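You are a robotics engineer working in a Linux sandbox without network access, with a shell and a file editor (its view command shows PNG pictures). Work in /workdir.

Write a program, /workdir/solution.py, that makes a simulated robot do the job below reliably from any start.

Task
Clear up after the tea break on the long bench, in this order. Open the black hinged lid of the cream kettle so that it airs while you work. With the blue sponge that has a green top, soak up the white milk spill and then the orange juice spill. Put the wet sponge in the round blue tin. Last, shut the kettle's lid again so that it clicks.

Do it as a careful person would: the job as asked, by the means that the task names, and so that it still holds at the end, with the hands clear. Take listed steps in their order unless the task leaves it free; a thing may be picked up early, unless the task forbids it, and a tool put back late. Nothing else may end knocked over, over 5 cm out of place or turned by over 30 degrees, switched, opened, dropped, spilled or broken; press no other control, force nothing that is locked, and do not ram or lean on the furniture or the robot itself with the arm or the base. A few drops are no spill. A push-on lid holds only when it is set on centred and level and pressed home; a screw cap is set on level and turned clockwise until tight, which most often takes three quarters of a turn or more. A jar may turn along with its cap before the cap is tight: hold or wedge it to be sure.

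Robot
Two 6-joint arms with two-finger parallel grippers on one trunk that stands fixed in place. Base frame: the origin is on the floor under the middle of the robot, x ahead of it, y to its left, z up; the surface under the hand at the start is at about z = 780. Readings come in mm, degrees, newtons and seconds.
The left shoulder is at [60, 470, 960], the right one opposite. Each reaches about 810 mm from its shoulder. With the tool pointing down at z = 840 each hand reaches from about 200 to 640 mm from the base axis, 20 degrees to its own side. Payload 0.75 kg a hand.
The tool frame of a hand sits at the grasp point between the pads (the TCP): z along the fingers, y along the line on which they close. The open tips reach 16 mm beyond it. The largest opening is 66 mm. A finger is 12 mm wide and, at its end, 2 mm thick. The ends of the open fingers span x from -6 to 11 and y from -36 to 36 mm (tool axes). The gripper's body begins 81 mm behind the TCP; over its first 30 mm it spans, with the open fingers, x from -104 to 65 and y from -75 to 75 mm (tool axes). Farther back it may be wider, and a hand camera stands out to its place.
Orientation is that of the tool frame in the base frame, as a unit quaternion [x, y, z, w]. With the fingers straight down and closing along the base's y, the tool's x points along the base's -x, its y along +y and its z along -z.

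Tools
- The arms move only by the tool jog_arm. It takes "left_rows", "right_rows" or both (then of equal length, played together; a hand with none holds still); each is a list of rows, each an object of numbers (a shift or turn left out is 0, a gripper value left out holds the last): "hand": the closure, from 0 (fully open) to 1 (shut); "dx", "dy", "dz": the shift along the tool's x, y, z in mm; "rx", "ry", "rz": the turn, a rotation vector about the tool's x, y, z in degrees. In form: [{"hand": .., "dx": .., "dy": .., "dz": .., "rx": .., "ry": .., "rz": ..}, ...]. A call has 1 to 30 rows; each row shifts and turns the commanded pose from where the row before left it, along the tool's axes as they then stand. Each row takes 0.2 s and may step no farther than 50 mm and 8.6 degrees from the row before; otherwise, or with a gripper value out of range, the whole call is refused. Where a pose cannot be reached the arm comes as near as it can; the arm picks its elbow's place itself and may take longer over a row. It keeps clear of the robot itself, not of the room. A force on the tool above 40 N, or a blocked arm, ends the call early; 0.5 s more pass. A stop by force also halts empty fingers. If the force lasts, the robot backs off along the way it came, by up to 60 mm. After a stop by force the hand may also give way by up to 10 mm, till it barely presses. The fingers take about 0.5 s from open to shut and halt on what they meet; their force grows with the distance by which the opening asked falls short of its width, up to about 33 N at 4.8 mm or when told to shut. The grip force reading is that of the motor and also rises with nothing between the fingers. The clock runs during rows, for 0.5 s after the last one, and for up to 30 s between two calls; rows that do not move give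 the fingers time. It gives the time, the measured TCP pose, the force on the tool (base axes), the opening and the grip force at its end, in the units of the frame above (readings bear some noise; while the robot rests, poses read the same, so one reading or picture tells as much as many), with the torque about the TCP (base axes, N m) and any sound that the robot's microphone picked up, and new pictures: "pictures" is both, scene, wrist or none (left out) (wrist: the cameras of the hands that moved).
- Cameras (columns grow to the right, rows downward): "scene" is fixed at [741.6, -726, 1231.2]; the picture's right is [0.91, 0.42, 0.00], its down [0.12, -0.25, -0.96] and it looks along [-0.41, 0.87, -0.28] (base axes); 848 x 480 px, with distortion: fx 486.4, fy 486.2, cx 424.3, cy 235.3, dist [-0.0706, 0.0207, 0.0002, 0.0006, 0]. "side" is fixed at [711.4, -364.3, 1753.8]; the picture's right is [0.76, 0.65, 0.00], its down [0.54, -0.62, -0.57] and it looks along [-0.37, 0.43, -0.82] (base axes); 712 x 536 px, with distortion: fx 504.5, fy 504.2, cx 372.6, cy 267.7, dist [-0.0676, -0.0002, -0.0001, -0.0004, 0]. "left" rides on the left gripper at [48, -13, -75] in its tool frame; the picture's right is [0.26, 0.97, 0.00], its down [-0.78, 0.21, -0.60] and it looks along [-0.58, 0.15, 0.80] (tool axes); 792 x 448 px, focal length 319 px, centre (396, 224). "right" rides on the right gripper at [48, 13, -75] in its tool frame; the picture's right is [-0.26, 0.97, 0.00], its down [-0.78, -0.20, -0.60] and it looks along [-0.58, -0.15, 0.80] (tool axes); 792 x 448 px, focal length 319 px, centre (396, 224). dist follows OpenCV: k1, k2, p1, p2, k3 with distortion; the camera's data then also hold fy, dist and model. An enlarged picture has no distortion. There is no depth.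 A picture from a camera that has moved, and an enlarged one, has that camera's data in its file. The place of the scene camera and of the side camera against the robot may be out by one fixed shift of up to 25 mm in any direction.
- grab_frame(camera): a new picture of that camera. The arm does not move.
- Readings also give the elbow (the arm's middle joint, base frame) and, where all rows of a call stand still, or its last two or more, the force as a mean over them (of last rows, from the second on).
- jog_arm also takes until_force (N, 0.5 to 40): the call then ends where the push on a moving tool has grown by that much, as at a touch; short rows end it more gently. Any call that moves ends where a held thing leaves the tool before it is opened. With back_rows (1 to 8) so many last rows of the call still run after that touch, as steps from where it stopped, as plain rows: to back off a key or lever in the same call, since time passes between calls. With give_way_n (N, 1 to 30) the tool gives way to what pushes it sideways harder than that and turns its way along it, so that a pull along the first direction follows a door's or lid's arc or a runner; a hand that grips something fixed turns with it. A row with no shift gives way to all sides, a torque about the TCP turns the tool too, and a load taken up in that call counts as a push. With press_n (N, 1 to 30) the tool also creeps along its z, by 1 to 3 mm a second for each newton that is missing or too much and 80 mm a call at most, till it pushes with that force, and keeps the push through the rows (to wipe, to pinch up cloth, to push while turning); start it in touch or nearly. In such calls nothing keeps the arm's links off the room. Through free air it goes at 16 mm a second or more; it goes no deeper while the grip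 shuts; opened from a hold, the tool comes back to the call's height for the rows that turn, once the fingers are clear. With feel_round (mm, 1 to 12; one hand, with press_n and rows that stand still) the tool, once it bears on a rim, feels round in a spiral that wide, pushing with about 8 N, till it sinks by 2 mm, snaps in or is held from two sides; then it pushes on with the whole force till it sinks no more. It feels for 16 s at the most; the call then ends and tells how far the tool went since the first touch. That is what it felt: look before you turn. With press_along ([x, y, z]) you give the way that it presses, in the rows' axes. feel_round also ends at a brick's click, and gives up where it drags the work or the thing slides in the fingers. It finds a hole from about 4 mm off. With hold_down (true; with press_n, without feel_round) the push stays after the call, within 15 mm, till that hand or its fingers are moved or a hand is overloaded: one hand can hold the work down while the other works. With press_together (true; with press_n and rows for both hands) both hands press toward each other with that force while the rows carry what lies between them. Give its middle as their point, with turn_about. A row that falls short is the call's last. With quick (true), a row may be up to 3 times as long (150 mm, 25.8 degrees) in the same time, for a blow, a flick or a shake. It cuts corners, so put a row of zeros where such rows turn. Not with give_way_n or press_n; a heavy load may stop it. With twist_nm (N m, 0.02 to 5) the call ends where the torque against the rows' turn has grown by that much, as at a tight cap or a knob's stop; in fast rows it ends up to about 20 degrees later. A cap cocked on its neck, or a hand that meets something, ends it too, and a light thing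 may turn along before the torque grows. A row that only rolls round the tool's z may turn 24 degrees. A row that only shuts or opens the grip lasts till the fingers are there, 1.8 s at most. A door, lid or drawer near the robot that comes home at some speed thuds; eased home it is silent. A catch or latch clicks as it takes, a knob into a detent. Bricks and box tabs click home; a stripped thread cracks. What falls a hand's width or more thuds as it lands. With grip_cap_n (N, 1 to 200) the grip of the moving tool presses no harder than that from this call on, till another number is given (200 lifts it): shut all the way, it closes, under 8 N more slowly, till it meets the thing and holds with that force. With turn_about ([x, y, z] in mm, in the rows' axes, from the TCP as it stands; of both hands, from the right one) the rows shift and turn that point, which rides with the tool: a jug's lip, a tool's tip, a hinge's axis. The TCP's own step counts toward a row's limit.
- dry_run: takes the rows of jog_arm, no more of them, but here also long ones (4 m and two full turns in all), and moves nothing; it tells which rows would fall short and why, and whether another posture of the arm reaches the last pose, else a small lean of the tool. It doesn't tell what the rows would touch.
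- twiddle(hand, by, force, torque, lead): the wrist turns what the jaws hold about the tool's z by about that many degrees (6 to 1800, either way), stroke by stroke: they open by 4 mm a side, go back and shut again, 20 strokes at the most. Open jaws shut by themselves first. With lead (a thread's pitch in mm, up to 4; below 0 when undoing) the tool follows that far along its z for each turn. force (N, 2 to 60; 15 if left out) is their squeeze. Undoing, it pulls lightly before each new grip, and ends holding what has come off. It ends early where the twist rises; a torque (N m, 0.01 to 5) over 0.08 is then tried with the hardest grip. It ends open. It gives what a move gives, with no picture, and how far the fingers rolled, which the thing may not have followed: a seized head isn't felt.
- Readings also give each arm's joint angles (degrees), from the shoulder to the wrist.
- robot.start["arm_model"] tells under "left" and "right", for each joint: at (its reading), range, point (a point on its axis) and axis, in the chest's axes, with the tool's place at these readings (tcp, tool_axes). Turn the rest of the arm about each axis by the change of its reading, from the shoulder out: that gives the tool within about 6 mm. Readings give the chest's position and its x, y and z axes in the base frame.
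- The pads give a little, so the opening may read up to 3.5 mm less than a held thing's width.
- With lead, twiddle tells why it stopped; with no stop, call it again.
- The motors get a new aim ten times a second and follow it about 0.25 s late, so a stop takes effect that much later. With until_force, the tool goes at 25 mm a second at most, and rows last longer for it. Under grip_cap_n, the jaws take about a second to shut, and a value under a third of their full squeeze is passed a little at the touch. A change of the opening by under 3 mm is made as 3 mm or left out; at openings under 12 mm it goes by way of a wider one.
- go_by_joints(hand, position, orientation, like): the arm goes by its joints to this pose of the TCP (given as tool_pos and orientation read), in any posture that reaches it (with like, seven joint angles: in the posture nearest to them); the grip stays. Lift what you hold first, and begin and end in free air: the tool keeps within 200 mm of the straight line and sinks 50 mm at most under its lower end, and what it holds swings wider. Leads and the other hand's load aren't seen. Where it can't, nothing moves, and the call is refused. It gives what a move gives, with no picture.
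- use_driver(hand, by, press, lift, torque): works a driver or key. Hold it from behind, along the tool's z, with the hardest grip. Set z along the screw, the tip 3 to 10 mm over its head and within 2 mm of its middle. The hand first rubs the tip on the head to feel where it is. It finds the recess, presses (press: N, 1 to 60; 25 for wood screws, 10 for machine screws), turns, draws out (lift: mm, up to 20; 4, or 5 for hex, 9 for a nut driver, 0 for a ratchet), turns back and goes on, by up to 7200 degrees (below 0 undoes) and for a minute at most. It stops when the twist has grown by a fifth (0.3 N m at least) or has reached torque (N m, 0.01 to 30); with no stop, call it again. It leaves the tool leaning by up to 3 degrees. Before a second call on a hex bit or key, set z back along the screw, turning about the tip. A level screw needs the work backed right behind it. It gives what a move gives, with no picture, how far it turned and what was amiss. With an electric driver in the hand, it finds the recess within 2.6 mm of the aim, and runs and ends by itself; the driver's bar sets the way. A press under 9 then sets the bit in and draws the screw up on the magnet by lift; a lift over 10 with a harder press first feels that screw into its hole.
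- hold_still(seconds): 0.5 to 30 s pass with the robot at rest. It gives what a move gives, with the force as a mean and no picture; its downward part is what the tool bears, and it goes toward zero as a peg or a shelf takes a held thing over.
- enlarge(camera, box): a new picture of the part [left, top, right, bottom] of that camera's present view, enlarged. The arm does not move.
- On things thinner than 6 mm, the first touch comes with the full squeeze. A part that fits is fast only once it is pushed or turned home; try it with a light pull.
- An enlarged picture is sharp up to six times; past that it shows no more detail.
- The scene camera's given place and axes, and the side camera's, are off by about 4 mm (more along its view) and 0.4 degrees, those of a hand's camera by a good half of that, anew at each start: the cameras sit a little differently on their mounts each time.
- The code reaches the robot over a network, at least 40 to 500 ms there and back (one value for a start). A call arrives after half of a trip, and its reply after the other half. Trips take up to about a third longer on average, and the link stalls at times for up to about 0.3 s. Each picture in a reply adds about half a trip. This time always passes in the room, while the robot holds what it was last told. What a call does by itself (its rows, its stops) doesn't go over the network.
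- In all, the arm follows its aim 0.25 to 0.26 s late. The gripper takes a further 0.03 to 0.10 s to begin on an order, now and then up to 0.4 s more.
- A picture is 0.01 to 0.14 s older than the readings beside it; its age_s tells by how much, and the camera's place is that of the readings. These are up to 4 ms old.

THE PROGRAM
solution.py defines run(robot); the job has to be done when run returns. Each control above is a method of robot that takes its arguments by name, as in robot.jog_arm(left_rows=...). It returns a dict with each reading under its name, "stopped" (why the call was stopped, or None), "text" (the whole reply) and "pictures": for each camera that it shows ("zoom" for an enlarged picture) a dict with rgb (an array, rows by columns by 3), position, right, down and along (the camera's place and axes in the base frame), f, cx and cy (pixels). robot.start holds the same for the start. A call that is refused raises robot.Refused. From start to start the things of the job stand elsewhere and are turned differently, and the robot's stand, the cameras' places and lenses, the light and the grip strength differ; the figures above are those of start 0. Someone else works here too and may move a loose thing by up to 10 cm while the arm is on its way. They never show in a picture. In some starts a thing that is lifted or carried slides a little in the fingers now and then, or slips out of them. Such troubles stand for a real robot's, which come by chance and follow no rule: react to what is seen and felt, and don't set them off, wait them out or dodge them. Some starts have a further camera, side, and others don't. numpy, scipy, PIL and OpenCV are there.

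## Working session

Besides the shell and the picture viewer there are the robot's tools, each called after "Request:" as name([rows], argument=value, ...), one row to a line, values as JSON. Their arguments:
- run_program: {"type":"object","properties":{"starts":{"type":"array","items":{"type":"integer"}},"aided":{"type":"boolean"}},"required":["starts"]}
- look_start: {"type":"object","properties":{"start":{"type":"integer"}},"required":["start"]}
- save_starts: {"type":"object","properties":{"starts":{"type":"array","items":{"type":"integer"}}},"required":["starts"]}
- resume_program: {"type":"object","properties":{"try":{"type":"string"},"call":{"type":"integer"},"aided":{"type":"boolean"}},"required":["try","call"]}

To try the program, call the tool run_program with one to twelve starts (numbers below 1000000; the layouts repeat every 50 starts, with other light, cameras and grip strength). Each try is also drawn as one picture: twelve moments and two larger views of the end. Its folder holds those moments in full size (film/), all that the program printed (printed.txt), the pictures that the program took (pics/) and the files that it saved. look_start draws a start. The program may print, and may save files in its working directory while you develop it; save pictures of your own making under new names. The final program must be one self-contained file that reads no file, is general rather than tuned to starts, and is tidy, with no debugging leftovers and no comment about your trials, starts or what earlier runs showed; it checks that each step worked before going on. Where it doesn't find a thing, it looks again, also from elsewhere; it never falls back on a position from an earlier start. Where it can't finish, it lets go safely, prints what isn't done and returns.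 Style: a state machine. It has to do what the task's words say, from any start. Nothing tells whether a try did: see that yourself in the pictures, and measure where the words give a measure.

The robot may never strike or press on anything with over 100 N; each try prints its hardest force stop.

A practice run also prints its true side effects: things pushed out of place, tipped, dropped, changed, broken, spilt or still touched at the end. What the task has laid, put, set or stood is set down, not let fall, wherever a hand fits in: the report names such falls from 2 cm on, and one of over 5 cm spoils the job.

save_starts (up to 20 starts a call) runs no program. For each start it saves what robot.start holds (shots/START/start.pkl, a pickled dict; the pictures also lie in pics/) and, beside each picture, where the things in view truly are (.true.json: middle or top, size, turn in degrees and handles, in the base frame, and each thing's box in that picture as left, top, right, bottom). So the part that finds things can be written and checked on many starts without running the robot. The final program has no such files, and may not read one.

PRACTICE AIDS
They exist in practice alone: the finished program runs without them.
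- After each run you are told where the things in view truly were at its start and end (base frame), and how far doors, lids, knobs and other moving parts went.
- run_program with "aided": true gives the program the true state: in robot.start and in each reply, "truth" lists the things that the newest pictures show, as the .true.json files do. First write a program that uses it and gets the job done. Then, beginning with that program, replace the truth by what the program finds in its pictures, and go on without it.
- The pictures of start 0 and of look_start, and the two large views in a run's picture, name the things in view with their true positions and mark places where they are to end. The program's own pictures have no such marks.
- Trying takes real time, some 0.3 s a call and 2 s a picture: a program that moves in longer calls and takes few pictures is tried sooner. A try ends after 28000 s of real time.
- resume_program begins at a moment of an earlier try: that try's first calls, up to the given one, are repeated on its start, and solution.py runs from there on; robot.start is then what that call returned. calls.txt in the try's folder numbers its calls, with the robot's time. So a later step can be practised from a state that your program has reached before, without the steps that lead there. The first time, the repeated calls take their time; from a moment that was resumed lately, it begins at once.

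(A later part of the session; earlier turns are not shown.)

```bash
PARKED = np.array([0.0, -20.0, 85.0, 0.0, 115.0, 0.0])
SEARCH_SPOTS = np.array([(x, y, BENCH) for y in (50, 200, -100, 350, -250, -400, 480) for x in (430, 310, 600)], float)
CHORES = {"open": "open the kettle's lid", "milk": "soak up the milk", "juice": "soak up the juice",
          "tin": "put the sponge in the tin", "shut": "shut the kettle's lid"}


class Job:
    """A state machine: each state is a method that checks its own result and returns the next state."""

    def __init__(self, robot):
        self.robot = robot
        self.arms = {side: Arm(robot, side) for side in SIDES}
        self.room, self.calibration = Room(self.arms), Calibration(self.arms)
        self.first_views = []
        for side in ("right", "left"):
            self.arms[side].camera.calibrate(robot.start["pictures"][side]["rgb"])
            self.first_views.append(View(self.arms[side], robot.start["pictures"][side]["rgb"]))
        self.todo = list(CHORES)
        self.visits = Counter()
        self.bench_views, self.spills = [], {}
        self.sponge = self.grasp = self.lid_arm = self.engaged = None

    def run(self):
        # state: (visits allowed, the state that follows trouble)
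        states = {self.find_kettle: (8, self.find_kettle), self.pry_catch: (5, self.find_kettle),
                  self.raise_lid: (6, self.find_kettle), self.survey: (3, self.survey),
                  self.choose_step: (60, self.choose_step), self.find_sponge: (12, self.choose_step),
                  self.pick_sponge: (14, self.choose_step), self.hand_over: (8, self.choose_step),
                  self.wipe: (14, self.choose_step), self.put_away: (7, self.choose_step),
                  self.lower_lid: (5, self.find_kettle), self.press_lid: (4, self.find_kettle)}
        state = self.find_kettle
        while state is not None and self.visits[state] < states[state][0]:
            self.visits[state] += 1
            try:
                state = state()
            except (Trouble, self.robot.Refused) as trouble:
                print(f"{state.__name__}: {trouble}")
                self.attempt(self.disengage)
                state = states[state][1]
        self.finish()

    def attempt(self, action, *arguments):
        try:
            action(*arguments)
        except (Trouble, self.robot.Refused) as trouble:
            print(f"{action.__name__}: {trouble}")

    def finish(self):
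        if self.grasp is not None:
            self.attempt(self.hand_over)
        for arm in self.arms.values():
            self.attempt(self.park, arm)
        print("Not done: " + "; ".join(CHORES[chore] for chore in self.todo) if self.todo else "All done.")

    def disengage(self):
        """Come away from whatever the hand was working on."""
        arm, self.engaged = self.engaged, None
        if self.grasp is not None and self.arms[self.grasp.side].gap < 10:
            arm = self.arms[self.grasp.side]
            self.let_go(arm)
        if arm is not None:
            if arm.gap > 5 and not arm.load:
                arm.grip(arm.gap + 20)
            arm.back_off(30, 25)

    # ------------------------------------------------------------ getting about

    def travel(self, arm, goal):
        """Take the arm to these joints, first parking the other one if it is in the way."""
        if np.abs(goal - arm.joints).max() < 0.5:
            return
        if joint_room(goal) < -3:
            raise Trouble(f"the {arm.side} arm does not reach that far")
        self.make_way(arm, goal)
        path = self.room.route(arm.side, arm.intended, goal, arm.gap, arm.load)
        if path is None:
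            raise Trouble(f"the {arm.side} arm has no clear way")
        arm.follow(path, 30.0 if arm.load else 42.0)

    def travel_to(self, arm, position, axes):
        self.travel(arm, joints_for(arm.side, position, axes))

    def make_way(self, arm, joints):
        other = self.room.other(arm.side)
        centres, radii = arm_balls(arm.side, joints, OPENING, arm.load)
        if not other.load and (ball_gaps(centres, *other.balls()) - radii).min() < MARGIN:
            self.park(other)

    def park(self, arm):
        self.travel(arm, PARKED)

    def look_at(self, arm, points, **options):
        self.travel(arm, self.room.vantage(arm, points, **options))
        if arm.gap < OPENING - 1:
            arm.grip(OPENING)
        return arm.look()

    def nearer_arm(self, point):
        return self.arms["left" if point[1] > 120 else "right"]

    # ------------------------------------------------------------ the kettle

    def kettle_pose(self, position, axes):
        spin = turn(z=self.room.kettle[3])
        return self.room.kettle[:3] + spin @ position, spin @ axes

    def kettle_in(self, view, angles, anywhere=True):
        """The kettle in this view, sought where it was and then everywhere."""
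        fit = None
        if self.room.kettle is not None:
            states = [scattered([*self.room.kettle[:4], 0, 0, angle], 14) for angle in angles]
            fit = best_fit(view, Kettle, scattered(best_fit(view, Kettle, np.vstack(states)).state, 12, 0.5), 2.0)
        if anywhere and (fit is None or fit.match < 0.58):
            fit = Kettle.search(view, angles)
        if fit.match < 0.58 or fit.count < 110:
            return None
        self.calibration.add("kettle", fit)
        self.room.kettle = fit.state.copy()
        return fit

    def see_kettle(self, arm, angles):
        fit = self.kettle_in(arm.look(), angles)
        if fit is None:
            raise Trouble("the kettle is not where it was")
        return fit

    def line_up(self, arm, pose, angle, tolerance):
        """Look and correct until the tool stands at this pose in the kettle's frame."""
        fit = self.see_kettle(arm, [angle])
        for _ in range(4):
            arm.settle(*fit.reading(*pose), 1.5)
            fit = self.see_kettle(arm, [angle])
            if np.linalg.norm(fit.reading(*pose)[0] - arm.position) < tolerance:
                break
        return fit

    def find_kettle(self):
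        """Locate the kettle and go on from the state that its lid is in."""
        fit = None
        while self.first_views and fit is None:
            fit = self.kettle_in(self.first_views.pop(0), [0])
        self.first_views = []
        spots = SEARCH_SPOTS[SEARCH_SPOTS[:, 0] == 430]
        spots = sorted(spots, key=lambda spot: spot[1]) if self.room.kettle is None else [self.room.kettle[:3], *spots]
        self.room.kettle, known = (fit.state if fit else None), self.room.kettle
        for spot in spots if fit is None else []:
            self.room.kettle = known
            view = self.look_at(self.lid_arm or self.nearer_arm(spot), spot + rings([(95, 0), (75, 230)], 8), kettle=False)
            fit = self.kettle_in(view, [0, LID_OPEN])
            if fit is not None:
                break
        if fit is None:
            raise Trouble("the kettle is nowhere in sight")
        self.lid_arm = self.nearer_arm(fit.origin)
        if self.todo[0] == "shut":
            return self.lower_lid if fit.angle > 45 else self.press_lid
        return self.pry_catch if fit.angle < 45 else self.done("open", self.survey)

    def done(self, chore, state):
        self.todo.remove(chore)
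        return state

    def pry_catch(self):
        """The catch is stronger than the kettle is heavy, so it is levered open from the spout, not pulled."""
        arm = self.lid_arm
        facing = max((-90, 90), key=lambda f: joint_room(joints_for(arm.side, *self.kettle_pose(*Kettle.spout_pose(f)))))
        self.travel_to(arm, *self.kettle_pose(*Kettle.spout_pose(facing, 70)))
        arm.grip(0, grip_cap_n=200)
        self.engaged = arm
        fit = self.line_up(arm, Kettle.spout_pose(facing, 32), 0, 3.5)
        arm.through([fit.reading(*Kettle.spout_pose(facing, -2))], 8, touching=True)
        self.calibration.moved("kettle")
        seated = best_fit(arm.look(), Kettle, scattered(fit.state, 16, 0.6))
        self.note("tip", seated.fingertip())
        if seated.fingertip()[2] > Kettle.RIM - 5:
            raise Trouble("the fingertips did not get into the spout")
        arm.grip(21)
        lever = 13 + 4 * min(self.visits[self.pry_catch], 3)
        arm.through([fit.reading(*Kettle.spout_pose(facing, -2, a)) for a in np.linspace(0, lever, 5)], 8, touching=True)
        self.note("levered")
        arm.grip(0, 2)
        arm.through([fit.reading(*Kettle.spout_pose(facing, back, 12)) for back in (15, 55)], 12)
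        self.engaged = None
        return self.raise_lid

    def take_knob(self, angle):
        arm = self.lid_arm
        self.travel_to(arm, *self.kettle_pose(*Kettle.knob_pose(angle, 70)))
        arm.grip(OPENING)
        self.engaged = arm
        fit = self.line_up(arm, Kettle.knob_pose(angle, 30), angle, 5.0)
        arm.settle(*fit.reading(*Kettle.knob_pose(angle)), 1.5, 10)
        self.calibration.moved("kettle")
        arm.grip(0, 2, grip_cap_n=15)
        self.note("knob", arm.gap)
        if not 15 < arm.gap < 28:
            raise Trouble("the fingers missed the knob")
        return fit

    def swing(self, fit, start, end):
        angles = np.linspace(start, end, int(abs(end - start) / 5) + 2)
        self.lid_arm.through([fit.reading(*Kettle.knob_pose(angle)) for angle in angles], 12, touching=True)

    def leave_knob(self, angle):
        self.lid_arm.grip(45)
        self.lid_arm.back_off(45)
        self.engaged = None
        self.room.kettle[6] = angle

    def raise_lid(self):
        trial = 16.0
        fit = self.take_knob(LID_AJAR)
        self.swing(fit, LID_AJAR, trial)
        view = self.lid_arm.look()
        free, caught = (best_fit(view, Kettle, scattered([*fit.origin + lift * UP, *fit.state[3:6], angle], 14)).match
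                        for lift, angle in ((0, trial), (15, 0)))
        self.note("trial", free, caught)
        if caught > free:
            self.swing(fit, trial, 0)
            self.leave_knob(0)
            print("raise_lid: the catch still holds")
            return self.pry_catch
        self.swing(fit, trial, LID_OPEN + 2 * min(self.visits[self.raise_lid], 4))
        self.note("swung")
        self.leave_knob(LID_OPEN)
        if self.see_kettle(self.lid_arm, [LID_AJAR, LID_OPEN]).angle < 65:
            print("raise_lid: the lid did not stay open")
            return self.raise_lid
        return self.done("open", self.survey)

    def lower_lid(self):
        self.park(self.room.other(self.lid_arm.side))
        fit = self.take_knob(LID_OPEN)
        self.lid_arm.sounds.clear()
        self.swing(fit, LID_OPEN, 7)
        self.note("lowered")
        self.leave_knob(LID_AJAR)
        return self.press_lid

    def press_lid(self):
        arm, axes = self.lid_arm, tool_axes(180)

        def over_knob(height):
            return Kettle.KNOB + (5 + height) * UP - axes @ FINGERTIP, axes

        self.travel_to(arm, *self.kettle_pose(*over_knob(45)))
        self.engaged = arm
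        fit = self.line_up(arm, over_knob(25), LID_AJAR, 4.0)
        arm.grip(0, grip_cap_n=200)
        for depth in range(0, 28, 3):
            if any("click" in sound for sound in arm.sounds):
                break
            arm.through([fit.reading(*over_knob(-depth))], 8, touching=True)
        self.note("pressed", depth)
        arm.through([fit.reading(*over_knob(60))], 15)
        self.engaged = None
        self.calibration.moved("kettle")
        if not any("click" in sound for sound in arm.sounds):
            raise Trouble("the lid did not click")
        return self.done("shut", None)

    # ------------------------------------------------------------ the things on the bench

    def tin_in(self, view):
        fit = Tin.search(view)
        if fit.match < 0.6 or fit.count < 70:
            return False
        self.calibration.add("tin", fit)
        self.room.tin = self.calibration.place("tin")
        return True

    def sponge_in(self, view, shapes=(UPRIGHT,)):
        masked = view.covered(*self.room.screens(view.arm.side))
        for group in shapes[:1], shapes[1:]:
            fits = [fit for shape in group for fit in shape.search(view, masked)]
            fits = [fit for fit in fits if fit.match > 0.52 and fit.count > 50]
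            if fits:
                self.sponge = max(fits, key=lambda fit: fit.match)
                self.calibration.add("sponge", self.sponge)
                self.room.sponge = self.sponge.origin
                return self.sponge
        return None

    def take_stock(self, view):
        """Note all that this view shows."""
        self.kettle_in(view, [LID_OPEN], anywhere=False)
        self.tin_in(view)
        self.sponge_in(view)
        self.bench_views.append((view, view.covered(*self.room.screens(view.arm.side))))
        for seen, masked in self.bench_views:
            seen.refresh()
            for name in ("milk", "juice"):
                points = spill_in(seen, name, masked)
                if points is not None:
                    self.spills[name] = points
        self.room.cabinet = cabinet_corner(self.bench_views)

    def unseen(self, spot, radius):
        return not any((view.shows(uv) & ~view.at(masked, uv)).all()
                       for view, masked in self.bench_views for uv in [view.pixels(spot + ring(radius, 0, 12))])

    def survey(self):
        def missing():
            found = {**self.spills, "tin": self.room.tin, "sponge": self.sponge}
            return [name for name in ("milk", "juice", "tin", "sponge") if found.get(name) is None]

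        spots = [spot + RANDOM.uniform(-25, 25, 3) * [1, 1, 0] for spot in SEARCH_SPOTS
                 if np.linalg.norm(spot - self.room.kettle[:3]) > 150]
        for count, spot in enumerate(spots):
            if count > 1 and not missing():
                break
            if self.unseen(spot, 90):
                extras = np.array([other for other in spots if self.unseen(other, 60)] + [spot])
                self.take_stock(self.look_at(self.nearer_arm(spot), spot + ring(90, 0, 10), extras=extras))
        if missing():
            self.bench_views.clear()
            raise Trouble("not found: " + ", ".join(missing()))
        for _ in range(3):
            corner = np.r_[self.sponge.origin[:2] + 90 if self.room.cabinet is None else self.room.cabinet, BENCH]
            self.take_stock(self.look_at(self.arms["left"], corner + ring(70, 0, 10), extras=self.sponge.origin + ring(70, 0, 8)))
            if self.room.cabinet is None or not self.unseen(np.r_[self.room.cabinet, BENCH], 45):
                break
        return self.choose_step

    def find_sponge(self):
        spots = [self.room.sponge, *sorted(SEARCH_SPOTS, key=lambda spot: np.linalg.norm(spot - self.room.sponge))[:9]]
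        for spot in spots:
            if self.sponge_in(self.look_at(self.nearer_arm(spot), spot + ring(100, 15, 10)), (UPRIGHT, *TUMBLED)):
                return self.choose_step
        raise Trouble("the sponge is nowhere in sight")

    # ------------------------------------------------------------ the work with the sponge

    def chore_ease(self, grasp, chore):
        return (grasp.tin_plan(self.room) if chore == "tin" else grasp.wipe_plan(self.room, self.spills[chore]))[0]

    def ranked_grasps(self, shape):
        """Grasps with their worth: the chores that each can do in a row, and how easily."""
        ranked = []
        for side, tilt, shift in product(SIDES, (0, 15, 30, 40, 50, -20), (5, 22)):
            grasp, eases = Grasp(side, shape, tilt, shift), []
            for chore in self.todo[:-1]:
                ease = self.chore_ease(grasp, chore) if chore == "tin" or shift < 10 else 0
                if ease < USABLE:
                    break
                eases.append(ease)
            ranked.append((len(eases) and 30 + 8 * len(eases) + min(eases) - abs(tilt - 15) / 12, grasp))
        return sorted(ranked, key=lambda entry: -entry[0])

    def choose_step(self):
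        self.room.keep_dry = [self.spills[chore].mean(0) for chore in self.todo[1:] if chore in self.spills]
        if self.todo[0] == "shut":
            return self.lower_lid
        if self.grasp is None:
            return self.pick_sponge if self.sponge else self.find_sponge
        if self.chore_ease(self.grasp, self.todo[0]) < USABLE - 4:
            return self.hand_over
        return self.put_away if self.todo[0] == "tin" else self.wipe

    def pick_sponge(self):
        place, options = self.sponge.origin, []
        for (worth, grasp), flip, finger in product(self.ranked_grasps(self.sponge.shape), (0, 180), (-1, 1)):
            ease = grasp.pick_ease(self.room, place[None], np.array([self.sponge.heading + flip]), finger)[0]
            options.append((worth + ease - 10 * max(USABLE - ease, 0), ease, grasp, self.sponge.heading + flip, finger))
        _, ease, grasp, heading, finger = max(options, key=lambda option: option[0])
        self.note("pick", grasp.side, grasp.tilt, grasp.position[0], heading, finger, ease)
        shape, self.sponge = self.sponge.shape, None
        if ease < 0:
            raise Trouble("neither hand gets at the sponge")
        arm, poses = self.arms[grasp.side], grasp.approach(finger)
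        spin = turn(z=heading)
        self.make_way(arm, joints_for(arm.side, *grasp.tool(place, heading)))
        self.travel_to(arm, place + spin @ poses[0][0], spin @ poses[0][1])
        arm.grip(OPENING)
        self.engaged = arm
        for attempt in range(4):
            fit = best_fit(arm.look(), shape, scattered([*place, heading, 0, 0, 0], 20, 1.5))
            self.note("sponge", fit.state[:6], fit.match, fit.count, self.truth("sponge"))
            if fit.match < 0.45 or np.linalg.norm(fit.origin - place) > 30 or abs(wrapped(fit.heading - heading)) > 20:
                raise Trouble("the sponge is not where it was")
            if attempt == 0:
                self.calibration.add("sponge", fit)
            elif np.linalg.norm(fit.reading(*poses[1])[0] - arm.position) < 4:
                break
            place, heading = fit.origin.copy(), fit.heading
            arm.settle(*fit.reading(*poses[1]), 1.5)
        self.calibration.moved("sponge")
        arm.through([fit.reading(*pose) for pose in poses[2:]], 7, touching=True)
        arm.look()
        arm.grip(0, 2, grip_cap_n=9)
        self.note("gripped", arm.gap, self.truth("sponge"))
        if arm.gap < 0.4 * shape.size[1]:
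            raise Trouble("the fingers missed the sponge")
        self.grasp, arm.load, self.room.sponge = grasp, grasp.load, None
        arm.back_off(0, 30)
        self.engaged = None
        self.note("lifted", arm.gap, self.truth("sponge"))
        return self.choose_step

    def let_go(self, arm):
        self.room.sponge = np.r_[(arm.position + arm.axes @ self.grasp.middle)[:2], BENCH]
        self.grasp, arm.load = None, ()
        arm.grip(OPENING, 3)

    def hand_over(self):
        """Set the sponge down on bare bench where it can be taken up in the best way for the next chore."""
        grasp, arm = self.grasp, self.arms[self.grasp.side]
        spills = np.array([points.mean(0) for points in self.spills.values()])
        x, y, headings = (a.ravel() for a in np.meshgrid(np.arange(-30, 121, 30), np.arange(-30, 301, 30), np.arange(0, 360, 20)))
        places = spills.min(0) + np.c_[x, y, 0 * x]
        merit = grasp.pick_ease(self.room, places, headings, 0)
        for chore in set(self.todo) & set(self.spills):
            merit[np.linalg.norm(places - self.spills[chore].mean(0), axis=1) < 135] = 0
        places, headings, merit = (a[merit > USABLE] for a in (places, headings, merit))
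        if not len(places):
            raise Trouble("there is no place to set the sponge down")
        merit += np.max([worth + np.where(ease < USABLE, -100, ease)
                         for worth, taker in self.ranked_grasps(grasp.shape)[:4] for flip in (0, 180)
                         for ease in [np.minimum(*(taker.pick_ease(self.room, places, headings + flip, f) for f in (-1, 1)))]], 0)
        best = (merit - np.linalg.norm(places - arm.position, axis=1) / 100).argmax()
        position, axes = grasp.tool(places[best], headings[best])
        self.note("over", places[best], headings[best])
        self.travel_to(arm, position + 30 * UP, axes)
        self.engaged = arm
        arm.through([(position - UP, axes)], 10, touching=True)
        self.let_go(arm)
        arm.through([(position + 65 * UP, axes)], 14)
        self.engaged = None
        self.note("set down", self.truth("sponge"))
        return self.choose_step

    def wipe(self):
        name, grasp, arm = self.todo[0], self.grasp, self.arms[self.grasp.side]
        _, places, heading = grasp.wipe_plan(self.room, self.spills[name])
        positions, axes = grasp.tool(places, heading)
        self.note("wipe", name, self.spills[name].mean(0), heading, _)
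        self.make_way(arm, joints_for(arm.side, positions, axes))
        self.travel_to(arm, positions[0] + 25 * UP, axes)
        self.engaged = arm
        arm.through([(position - 6 * UP, axes) for position in positions], 8, touching=True)
        arm.through([(positions[-1] + 35 * UP, axes)])
        self.engaged = None
        self.note("wiped", arm.gap, self.truth("sponge"))
        left = self.residue(arm, name, heading)
        self.note("residue", len(left))
        if len(left) > 6:
            self.spills[name] = left
            return self.choose_step
        return self.done(name, self.choose_step)

    def residue(self, arm, name, heading):
        """Draw the sponge aside and let the other hand look: points of the bench where liquid is left."""
        middle = self.spills[name].mean(0)
        places = middle + ring(150, 35, 18)
        joints = joints_for(arm.side, *self.grasp.tool(places, heading))
        merit = self.room.ease(arm.side, joints, arm.gap, arm.load) - np.linalg.norm(places - SHOULDERS[arm.side], axis=1) / 10
        for spot in self.room.keep_dry:
            merit -= np.maximum(130 - np.linalg.norm(places - spot, axis=1), 0)
        self.travel(arm, joints[merit.argmax()])
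        view = self.look_at(self.room.other(arm.side), middle + ring(70, 0, 12))
        x, y = np.meshgrid(*[np.arange(-80, 81, 2.0)] * 2)
        cells = (middle + np.stack([x, y, 0 * x], -1))[np.hypot(x, y) < 80]
        uv = view.pixels(cells)
        shown = view.shows(uv) & ~view.at(view.covered(*self.room.screens(view.arm.side)), uv)
        self.note("shown", shown.mean())
        return cells[shown & view.at(liquid_mask(view, name), uv)]

    def put_away(self):
        grasp, arm = self.grasp, self.arms[self.grasp.side]
        observer = self.room.other(arm.side)
        ease, (position, axes), lift = grasp.tin_plan(self.room)
        self.note("tin", self.room.tin, self.truth("biscuit tin"), ease, position, lift)
        self.travel_to(arm, position + lift * UP, axes)
        planned = self.room.tin
        if not self.tin_in(self.look_at(observer, planned + rings([(Tin.RADIUS, 0), (Tin.RADIUS, Tin.HEIGHT)], 10), tin=False)):
            self.note("tin unseen")
        if np.linalg.norm(self.room.tin - planned) > 20:
            return self.choose_step
        position = position + self.room.tin - planned
        arm.settle(position + lift * UP, axes, 3.0)
        self.engaged = arm
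        arm.through([(position, axes)], 12, touching=True)
        self.note("low", self.room.tin, self.truth("sponge"))
        self.let_go(arm)
        arm.through([(position + lift * UP, axes)], 14)
        self.engaged = None
        self.note("released", self.truth("sponge"))
        return self.done("tin", self.choose_step)


def run(robot):
    Job(robot).run()
E
python - <<'E'
s=open('/workdir/src/a_head.py').read()
s="from collections import Counter\nfrom itertools import product\n\n"+s
open('/workdir/src/a_head.py','w').write(s)
s=open('/workdir/src/h_room.py').read()
s=s.replace("def screens(self, side, tin=True):","def screens(self, side, tin=True, kettle=True):").replace('''        if self.kettle is not None:
            balls.append''','''        if self.kettle is not None and kettle:
            balls.append''').replace("reserved=None, tin=True):","reserved=None, **screens):").replace("self.screens(arm.side, tin)","self.screens(arm.side, **screens)")
open('/workdir/src/h_room.py','w').write(s)
s=open('/workdir/dev/rec.py').read()
s=s.replace("def _kettle_in(self,view,angles):\n    f=_ki(self,view,angles)","def _kettle_in(self,view,angles,**k):\n    f=_ki(self,view,angles,**k)")
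s+='''
Job.truth=lambda self,n: np.array(REC[0].T[n]['centre']) if n in REC[0].T else ''
_ts=Job.take_stock
def _take_stock(self,view):
    _ts(self,view); K=self.room.kettle[:2]; f=lambda p: None if p is None else (p[:2]-K).round().astype(int)
    self.note('stock',view.arm.side[0],{k:f(v.mean(0)) for k,v in self.spills.items()},'T',f(self.room.tin),'S',f(self.room.sponge),'C',f(self.room.cabinet))
Job.take_stock=_take_stock
_sh=short
def short(*a): return _sh(*a).replace('array(','').replace('])',']').replace("'",'').replace('  ',' ')
'''
s=s.replace("""        ex=short('| lid'""","""        ex=short('| lid'""").replace("    print(f'[{len(r.log)-1}]',short(*a),ex)","    if ex==r.__dict__.get('ex'): ex=''\n    else: r.ex=ex\n    open('notes.txt','a').write(f'[{len(r.log)-1}] {r.clock:.0f}s '+short(*a)+' '+ex+'\\n')")
open('/workdir/dev/rec.py','w').write(s)
E
cat > dev/d2.py <<'E'
def run(robot):
    r=REC[0]=Rec(robot)
    try: Job(r).run()
    finally: r.save()
E
./mk.sh d2; cat > t9.py <<'E'
from kd import *
import time
class A:
    def __init__(s,side): s.side=side; s.joints=np.array([0.,-20,85,0,115,0]); s.gap=66; s.load=()
    def balls(s): return arm_balls(s.side,s.joints,66)
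for s in (0,5,6,11,14,16,17,21,28,30,36,37,38):
    d,T=load(s); room=Room({k:A(k) for k in SIDES}); room.kettle=np.array(ktruth(T)); room.kettle[6]=82; K=room.kettle[:3]
    room.tin=np.r_[T['biscuit tin']['centre'][:2],780.]; room.cabinet=K[:2]+[95,530]
    t=time.time(); r=f'{s}: '
    for side in SIDES:
        for n,o in(('m',(0,230,0)),('j',(105,380,0))):
            r+=f' {side[0]}{n}'+str([int(max(-1,Grasp(side,UPRIGHT,tl,5).wipe_plan(room,K+o+ring(46,0,20))[0])) for tl in (0,15,30,40,50)])
    r+=' T5'+str([int(Grasp('right',UPRIGHT,tl,5).tin_plan(room)[0]) for tl in (0,15,30,40,50)])+' T22'+str([int(Grasp('right',UPRIGHT,tl,22).tin_plan(room)[0]) for tl in (0,15,30,40,50)])
    print(r.replace(', ',' '),f'{time.time()-t:.1f}')
E
python t9.py
```

```text
0:  lm[-1 38 38 38 38] lj[39 38 38 38 38] rm[39 38 38 38 38] rj[-1 -1 -1 -1 0] T5[11 11 5 5 4] T22[5 7 5 9 12] 1.2
5:  lm[38 38 38 38 38] lj[38 38 38 38 38] rm[-1 23 20 12 6] rj[-1 -1 -1 -1 -1] T5[16 18 17 19 18] T22[22 17 18 21 24] 0.9
6:  lm[-1 38 38 38 38] lj[38 38 38 38 38] rm[39 38 21 13 3] rj[-1 -1 30 30 25] T5[24 24 23 25 24] T22[28 26 27 30 30] 1.3
11:  lm[-1 38 38 38 38] lj[38 38 38 38 38] rm[39 38 21 13 3] rj[-1 -1 30 30 25] T5[26 26 26 26 27] T22[26 27 28 29 30] 1.2
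14:  lm[-1 -1 -1 -1 4] lj[-1 -1 18 26 30] rm[38 38 38 38 38] rj[-1 33 38 38 38] T5[40 39 40 37 35] T22[37 37 36 35 33] 1.0
16:  lm[38 39 38 38 38] lj[38 38 38 38 38] rm[-1 23 20 12 6] rj[-1 -1 -1 -1 -1] T5[7 8 4 1 0] T22[1 3 2 0 6] 0.8
17:  lm[-1 39 38 38 38] lj[38 38 38 38 38] rm[38 38 21 13 4] rj[-1 -1 30 30 25] T5[27 28 28 29 28] T22[28 28 30 31 30] 1.5
21:  lm[38 39 38 38 38] lj[38 38 38 38 38] rm[-1 38 38 38 38] rj[-1 -1 -1 -1 -1] T5[6 8 3 0 0] T22[2 4 3 2 6] 0.9
28:  lm[-1 32 39 38 38] lj[3 38 38 38 38] rm[17 38 38 38 38] rj[-1 -1 -1 -1 -1] T5[10 10 5 3 5] T22[6 8 3 7 13] 0.8
30:  lm[-1 -1 -1 17 10] lj[-1 -1 24 28 34] rm[39 39 38 38 38] rj[-1 -1 -1 28 21] T5[17 15 17 17 17] T22[15 12 16 20 24] 0.9
36:  lm[31 38 36 38 38] lj[38 38 38 38 38] rm[37 38 16 8 5] rj[-1 -1 -1 0 4] T5[21 19 20 21 21] T22[19 23 22 25 27] 1.1
37:  lm[29 35 32 36 38] lj[38 38 38 38 38] rm[32 35 16 8 5] rj[-1 -1 -1 0 4] T5[23 22 23 23 24] T22[27 24 26 29 29] 1.1
38:  lm[-1 17 39 38 38] lj[18 38 38 38 38] rm[39 38 38 38 38] rj[-1 -1 -1 23 16] T5[19 15 15 17 15] T22[15 14 16 22 24] 1.2
```

```bash
cd /workdir && ls && wc -l src/*.py dev/*.py && cat mk.sh build.sh && cat src/a_head.py src/b_kin.py src/c_view.py
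```

```text
__pycache__
an1.py
an2.py
an3.py
an4.py
an5.py
an6.py
armview.py
build.sh
dat.py
dev
devlib.py
exp
gm.py
kcal.py
kd.py
kfits.pkl
lagdat.py
lib.py
lib0.py
m13.pkl
mk.sh
mont.py
pics
pr.sh
runs
shots
solution.py
src
start0
summ.py
sv.py
t1.py
t2.py
t3.py
t4.py
t5.py
t6.py
t7.py
t8.py
t9.py
v
   74 src/a_head.py
   78 src/b_kin.py
  127 src/c_view.py
  184 src/d_fit.py
   94 src/e_kettle.py
   55 src/f_sponge.py
   80 src/g_tin.py
  139 src/h_room.py
  114 src/i_arm.py
   87 src/j_grasp.py
  497 src/m_job.py
   23 dev/d1.py
    4 dev/d2.py
   43 dev/rec.py
 1599 total
#!/bin/bash
cd /workdir; ./build.sh
if [ -n "$1" ]; then cat src/*.py dev/rec.py dev/$1.py > solution.py; else cat src/*.py > solution.py; fi
python -m py_compile solution.py
#!/bin/bash
cd /workdir; cat src/*.py > lib.py
from collections import Counter
from itertools import product

import cv2
import numpy as np
from scipy.ndimage import gaussian_filter, map_coordinates
from scipy.optimize import least_squares
from scipy.spatial.transform import Rotation

BENCH = 780.0
UP = np.array([0.0, 0.0, 1.0])
DOWN = np.diag([-1.0, 1.0, -1.0])
RANDOM = np.random.default_rng(0)


# ---------------------------------------------------------------- geometry

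def turn(x=0.0, y=0.0, z=0.0):
    """Rotation matrix of a rotation vector in degrees."""
    return Rotation.from_rotvec([x, y, z], degrees=True).as_matrix()


def turn_vector(matrix):
    return Rotation.from_matrix(matrix).as_rotvec(degrees=True)


def unit(v):
    return v / (np.linalg.norm(v, axis=-1, keepdims=True) + 1e-9)


def bearing(v):
    return np.degrees(np.arctan2(v[1], v[0]))


def wrapped(angle, period=360.0):
    return (angle + period / 2) % period - period / 2


def tool_axes(heading, pitch=0.0):
    """Fingers down, then swung toward the heading by pitch; the camera looks toward the heading."""
    return turn(z=heading) @ turn(y=-pitch) @ DOWN


def ring(radius, z, count=72, x=0.0):
    a = np.linspace(0, 2 * np.pi, count, endpoint=False)
    return np.c_[x + radius * np.cos(a), radius * np.sin(a), np.full(count, float(z))]


def rings(profile, count=72, x=0.0):
    return np.vstack([ring(radius, z, count, x) for radius, z in profile])


def arc(radius, z, half_angle, count):
    a = np.radians(np.linspace(-half_angle, half_angle, count))
    return np.c_[radius * np.cos(a), radius * np.sin(a), np.full(count, float(z))]


def bench_grid(step):
    """Points of the bench in front of the robot."""
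    x, y = np.meshgrid(np.arange(200, 820, step), np.arange(-650, 650, step))
    return np.c_[x.ravel(), y.ravel(), np.full(x.size, BENCH)]


def peaks(places, scores, apart, count):
    """Indices of the best scores whose places lie apart from each other."""
    scores, found = scores.copy(), []
    for _ in range(count):
        found.append(scores.argmax())
        scores[np.linalg.norm(places - places[found[-1]], axis=1) < apart] = -np.inf
    return found


def on_bench(point):
    return 200 < point[0] < 820 and abs(point[1]) < 650


# ---------------------------------------------------------------- the arms' geometry

SIDES = ("left", "right")
SHOULDERS = {"left": np.array([60.0, 470.0, 960.0]), "right": np.array([60.0, -470.0, 960.0])}
UPPER_ARM, FOREARM, HAND = np.array([60.0, 0.0, 300.0]), 300.0, 199.7
# The joint ranges in use: they keep the elbow and the wrist bent.
JOINTS_LOW = np.array([-150.0, -90.0, 27.0, -165.0, 15.0, -168.0])
JOINTS_HIGH = np.array([150.0, 65.0, 168.0, 165.0, 120.0, 168.0])
OPENING = 66.0
FINGERTIP = np.array([3.8, 0.0, 16.0])

# Balls (x, y, z, radius) that fill each link, in that link's frame.
UPPER_ARM_BALLS = np.array([(0, 0, z, 28) for z in (150, 200, 250, 290)], float)
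FOREARM_BALLS = np.array([(0, side * y, z, 23) for side in (-1, 1) for y, z in ((26, -15), (26, 20), (22, 55), (17, 90))]
                         + [(0, 0, 125, 32), (0, 0, 155, 28), (0, 0, 185, 26), (0, 0, 220, 35), (0, 0, 260, 39),
                            (0, 0, 300, 42)], float)
HAND_BALLS = np.array([(0, 0, -168, 36), (0, 0, -135, 36), (-82, 0, -118, 32), (-50, 0, -130, 24), (48, 0, -75, 27)]
                      + [(x, y, -91, 23) for x in (-11, 11) for y in (-52, -26, 0, 26, 52)], float)
FINGER_BALLS = np.array([(3.8, 2, 11, 6), (3.8, 5, -3, 9), (3.8, 8, -19, 13), (4, 11, -35, 16), (9, 15, -52, 22)], float)


def hinge(axis, angles):
    """Rotation matrices about a coordinate axis, for an array of angles."""
    c, s = np.cos(np.radians(angles)), np.sin(np.radians(angles))
    i, j = (axis + 1) % 3, (axis + 2) % 3
    matrix = np.zeros(np.shape(angles) + (3, 3))
    matrix[..., axis, axis], matrix[..., i, i], matrix[..., j, j] = 1, c, c
    matrix[..., i, j], matrix[..., j, i] = -s, s
    return matrix


def placed(points, position, axes):
    """Points of a frame, in the base frame; position and axes may be stacks."""
    return position[..., None, :] + points @ np.swapaxes(axes, -1, -2)


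def links(side, joints):
    """Position and axes of the upper arm, the forearm and the tool."""
    q = np.moveaxis(joints, -1, 0)
    upper = hinge(2, q[0]) @ hinge(1, q[1])
    fore = upper @ hinge(1, q[2])
    tool = fore @ hinge(2, q[3]) @ hinge(1, q[4]) @ hinge(2, q[5])
    elbow = SHOULDERS[side] + upper @ UPPER_ARM
    return (SHOULDERS[side], upper), (elbow, fore), (elbow + FOREARM * fore[..., 2] + HAND * tool[..., 2], tool)


def pose_of(side, joints):
    return links(side, joints)[2]


def joints_for(side, position, axes):
    """Joint angles of tool poses; for a pose that is too far, the elbow comes out straight."""
    wrist = position - HAND * axes[..., 2] - SHOULDERS[side]
    upper, span = np.linalg.norm(UPPER_ARM), np.linalg.norm(wrist, axis=-1)
    crank = np.arctan2(UPPER_ARM[0], UPPER_ARM[2])
    at_shoulder = np.arccos(np.clip((upper ** 2 + span ** 2 - FOREARM ** 2) / (2 * upper * span), -1, 1))
    at_elbow = np.arccos(np.clip((upper ** 2 + FOREARM ** 2 - span ** 2) / (2 * upper * FOREARM), -1, 1))
    yaw, lift, bend = np.degrees([np.arctan2(wrist[..., 1], wrist[..., 0]),
                                  np.arccos(wrist[..., 2] / span) - at_shoulder - crank, np.pi - at_elbow + crank])
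    m = np.swapaxes(hinge(2, yaw) @ hinge(1, lift + bend), -1, -2) @ axes
    twist, pitch, roll = np.degrees([np.arctan2(m[..., 1, 2], m[..., 0, 2]), np.arccos(np.clip(m[..., 2, 2], -1, 1)),
                                     np.arctan2(m[..., 2, 1], -m[..., 2, 0])])
    return np.stack(np.broadcast_arrays(yaw, lift, bend, twist, pitch, roll), -1)


def joint_room(joints):
    """Degrees left to the nearest end of a range; below zero the pose is out of reach."""
    return np.minimum(joints - JOINTS_LOW, JOINTS_HIGH - joints).min(-1)


def arm_balls(side, joints, gap, load=()):
    """Centres and radii of the balls of an arm and of what it carries."""
    finger = FINGER_BALLS + [0, gap / 2, 0, 0]
    parts = UPPER_ARM_BALLS, FOREARM_BALLS, np.vstack([HAND_BALLS, finger, finger * [1, -1, 1, 1], *load])
    centres = [placed(part[:, :3], *frame) for part, frame in zip(parts, links(side, joints))]
    return np.concatenate(centres, -2), np.concatenate([part[:, 3] for part in parts])


# ---------------------------------------------------------------- hand cameras

PICTURE = (448, 792)
FOCAL = 319.4
CENTRE = np.array([395.5, 223.5])
LENS = np.array([47.75, 12.7, -75.3])
LENS_AXES = np.array([[-0.256, 0.9666, 0.0], [-0.7756, -0.2054, -0.5969], [-0.577, -0.1528, 0.8023]])
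# Sharp edges of the open fingers, as the right camera sees them (tool frame).
FINGER_EDGES = np.array([
    [[8.54, -33.35, 16], [11.27, -41.48, 2]], [[8.13, -32.49, 16], [-0.76, -32.69, 16]],
    [[-2.13, -33.18, 16], [-8.41, -34.39, -6]], [[9.10, 34.57, 16], [13.39, 42.23, -4]],
    [[8.77, 33.52, 16], [-0.50, 33.32, 16]], [[-1.87, 33.57, 16], [-5.45, 34.15, -10]]])
# Convex parts of one finger; y counts from its pad.
FINGER_PARTS = [np.array([[x, y, z] for xs, ys, z in part for x in xs for y in ys]) for part in (
    [((-1.4, 9.1), (0, 1.5), 16), ((-13, 22), (0, 28), -46), ((-13, 22), (0, 33), -58)],
    [((15, 22), (3, 28), -41), ((15, 28), (3, 30), -46), ((15, 31), (3, 32), -52), ((15, 28), (0, 36), -66)])]


class Camera:
    """A hand camera, in its tool's frame."""

    def __init__(self, side):
        self.mirror = np.array([1.0, 1.0 if side == "right" else -1.0, 1.0])
        self.axes = LENS_AXES * self.mirror * np.array([[self.mirror[1]], [1], [1]])
        self.lens = LENS * self.mirror
        self.evidence = [0.0] * len(FINGER_EDGES)
        self.pictures = 0

    def pixels(self, points, lens=None):
        q = (points - (self.lens if lens is None else lens)) @ self.axes.T
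        return CENTRE + FOCAL * q[..., :2] / np.maximum(q[..., 2:], 1.0)

    def rays(self, uv):
        uv = np.asarray(uv, float)
        return np.concatenate([(uv - CENTRE) / FOCAL, np.ones(uv.shape[:-1] + (1,))], -1) @ self.axes

    def calibrate(self, rgb):
        """Find where the lens sits on its mount from the edges of the open fingers."""
        tone = np.log(rgb.astype(np.float32) + 12)
        gx, gy = (gaussian_filter(tone, (1, 1, 0), order=o) for o in ((0, 1, 0), (1, 0, 0)))
        edges = FINGER_EDGES * self.mirror
        for i, (a, b) in enumerate(edges):
            along = unit(self.pixels(b) - self.pixels(a))
            self.evidence[i] = self.evidence[i] + np.sqrt(np.linalg.norm(gy * along[0] - gx * along[1], axis=-1))
        lens = LENS * self.mirror
        for span, step, order in ((8, 0.8, 1), (1, 0.125, 3)):
            steps = np.arange(-span, span + 0.01, step)
            tries = lens + np.stack(np.meshgrid(steps, steps, steps), -1).reshape(-1, 3)
            score = 0
            for evidence, (a, b) in zip(self.evidence, edges):
                uv = self.pixels(np.linspace(a, b, 14), tries[:, None])
                score = score + map_coordinates(evidence, [uv[..., 1], uv[..., 0]], order=order).mean(1)
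            lens = tries[np.argmax(score)]
        self.lens = lens
        self.pictures += 1

    def fingers(self, shape, gap):
        mask = np.zeros(shape[:2], np.uint8)
        for part in FINGER_PARTS:
            for side in (1, -1):
                uv = self.pixels((part + [0, gap / 2, 0]) * [1, side, 1])
                cv2.fillConvexPoly(mask, cv2.convexHull(np.int32(np.round(uv))), 1)
        return cv2.dilate(mask, np.ones((11, 11), np.uint8)) > 0


class View:
    """One picture with the hand's pose for it. A fit may find the hand tilted further, by `error` about its TCP."""

    def __init__(self, arm, rgb):
        self.arm, self.camera, self.motors = arm, arm.camera, arm.motors
        self.position, self.axes = arm.position, arm.axes
        self.rgb = gaussian_filter(rgb.astype(np.float32), (0.8, 0.8, 0))
        self.tone = np.log(self.rgb + 12)
        self.hidden = self.camera.fingers(rgb.shape, arm.gap)
        self.hidden[:3] = self.hidden[-3:] = self.hidden[:, :3] = self.hidden[:, -3:] = True
        red, green, blue = np.moveaxis(self.rgb, -1, 0)
        self.grey = self.rgb.mean(2)
        self.bright = self.grey > 2.0 * np.percentile(self.grey[~self.hidden], 35)
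        self.green = (green > 1.25 * red) & (green > 1.15 * blue) & (2 * green - red - blue > 24)
        self.blue = (blue > 1.9 * red + 8) & (blue > 1.3 * green)
        self.orange = (red > 1.2 * green) & (red > 1.5 * blue + 10) & (green < 2.7 * blue)

    def refresh(self):
        """Take up the arm's latest calibration."""
        self.position, self.axes = pose_of(self.arm.side, self.motors + self.arm.offsets)

    def covered(self, centres, radii):
        """A mask of what these balls hide."""
        mask = np.zeros(self.hidden.shape, np.uint8)
        depths = (centres - self.eye()) @ self.axes @ self.camera.axes[2]
        for uv, depth, radius in zip(self.pixels(centres), depths, radii):
            stretch = np.hypot(1, np.linalg.norm(uv - CENTRE) / FOCAL)
            if depth > radius and stretch < 2.5:
                cv2.circle(mask, np.int32(uv), int(FOCAL * stretch * radius / depth) + 2, 1, -1)
        return mask > 0

    def eye(self, error=(0, 0, 0)):
        return self.position + turn(*error) @ self.axes @ self.camera.lens

    def pixels(self, points, error=(0, 0, 0)):
        return self.camera.pixels((points - self.position) @ (turn(*error) @ self.axes))

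    def on_level(self, uv, z):
        """Where the rays of these pixels meet the height z."""
        rays, eye = self.camera.rays(uv) @ self.axes.T, self.eye()
        return eye + rays * (z - eye[2]) / np.minimum(rays[..., 2:], -0.05)

    def at(self, image, uv):
        """Nearest pixels of an image; what lies outside the picture reads as its border."""
        height, width = self.hidden.shape
        return image[np.clip(uv[..., 1] + 0.5, 0, height - 1).astype(int),
                     np.clip(uv[..., 0] + 0.5, 0, width - 1).astype(int)]

    def shows(self, uv):
        return ~self.at(self.hidden, uv)

    def likeness(self, places, patches, error=(0, 0, 0)):
        """How well each place meets the patches: (points, mask), with the points' x axis toward the camera."""
        facing = hinge(2, bearing((self.eye(error) - places).T))
        score = 1.0
        for points, mask in patches:
            uv = self.pixels(placed(points, places, facing), error)
            shown = self.shows(uv)
            score = score * (self.at(mask, uv) & shown).sum(1) / (shown.sum(1) + 3)
        return score
```

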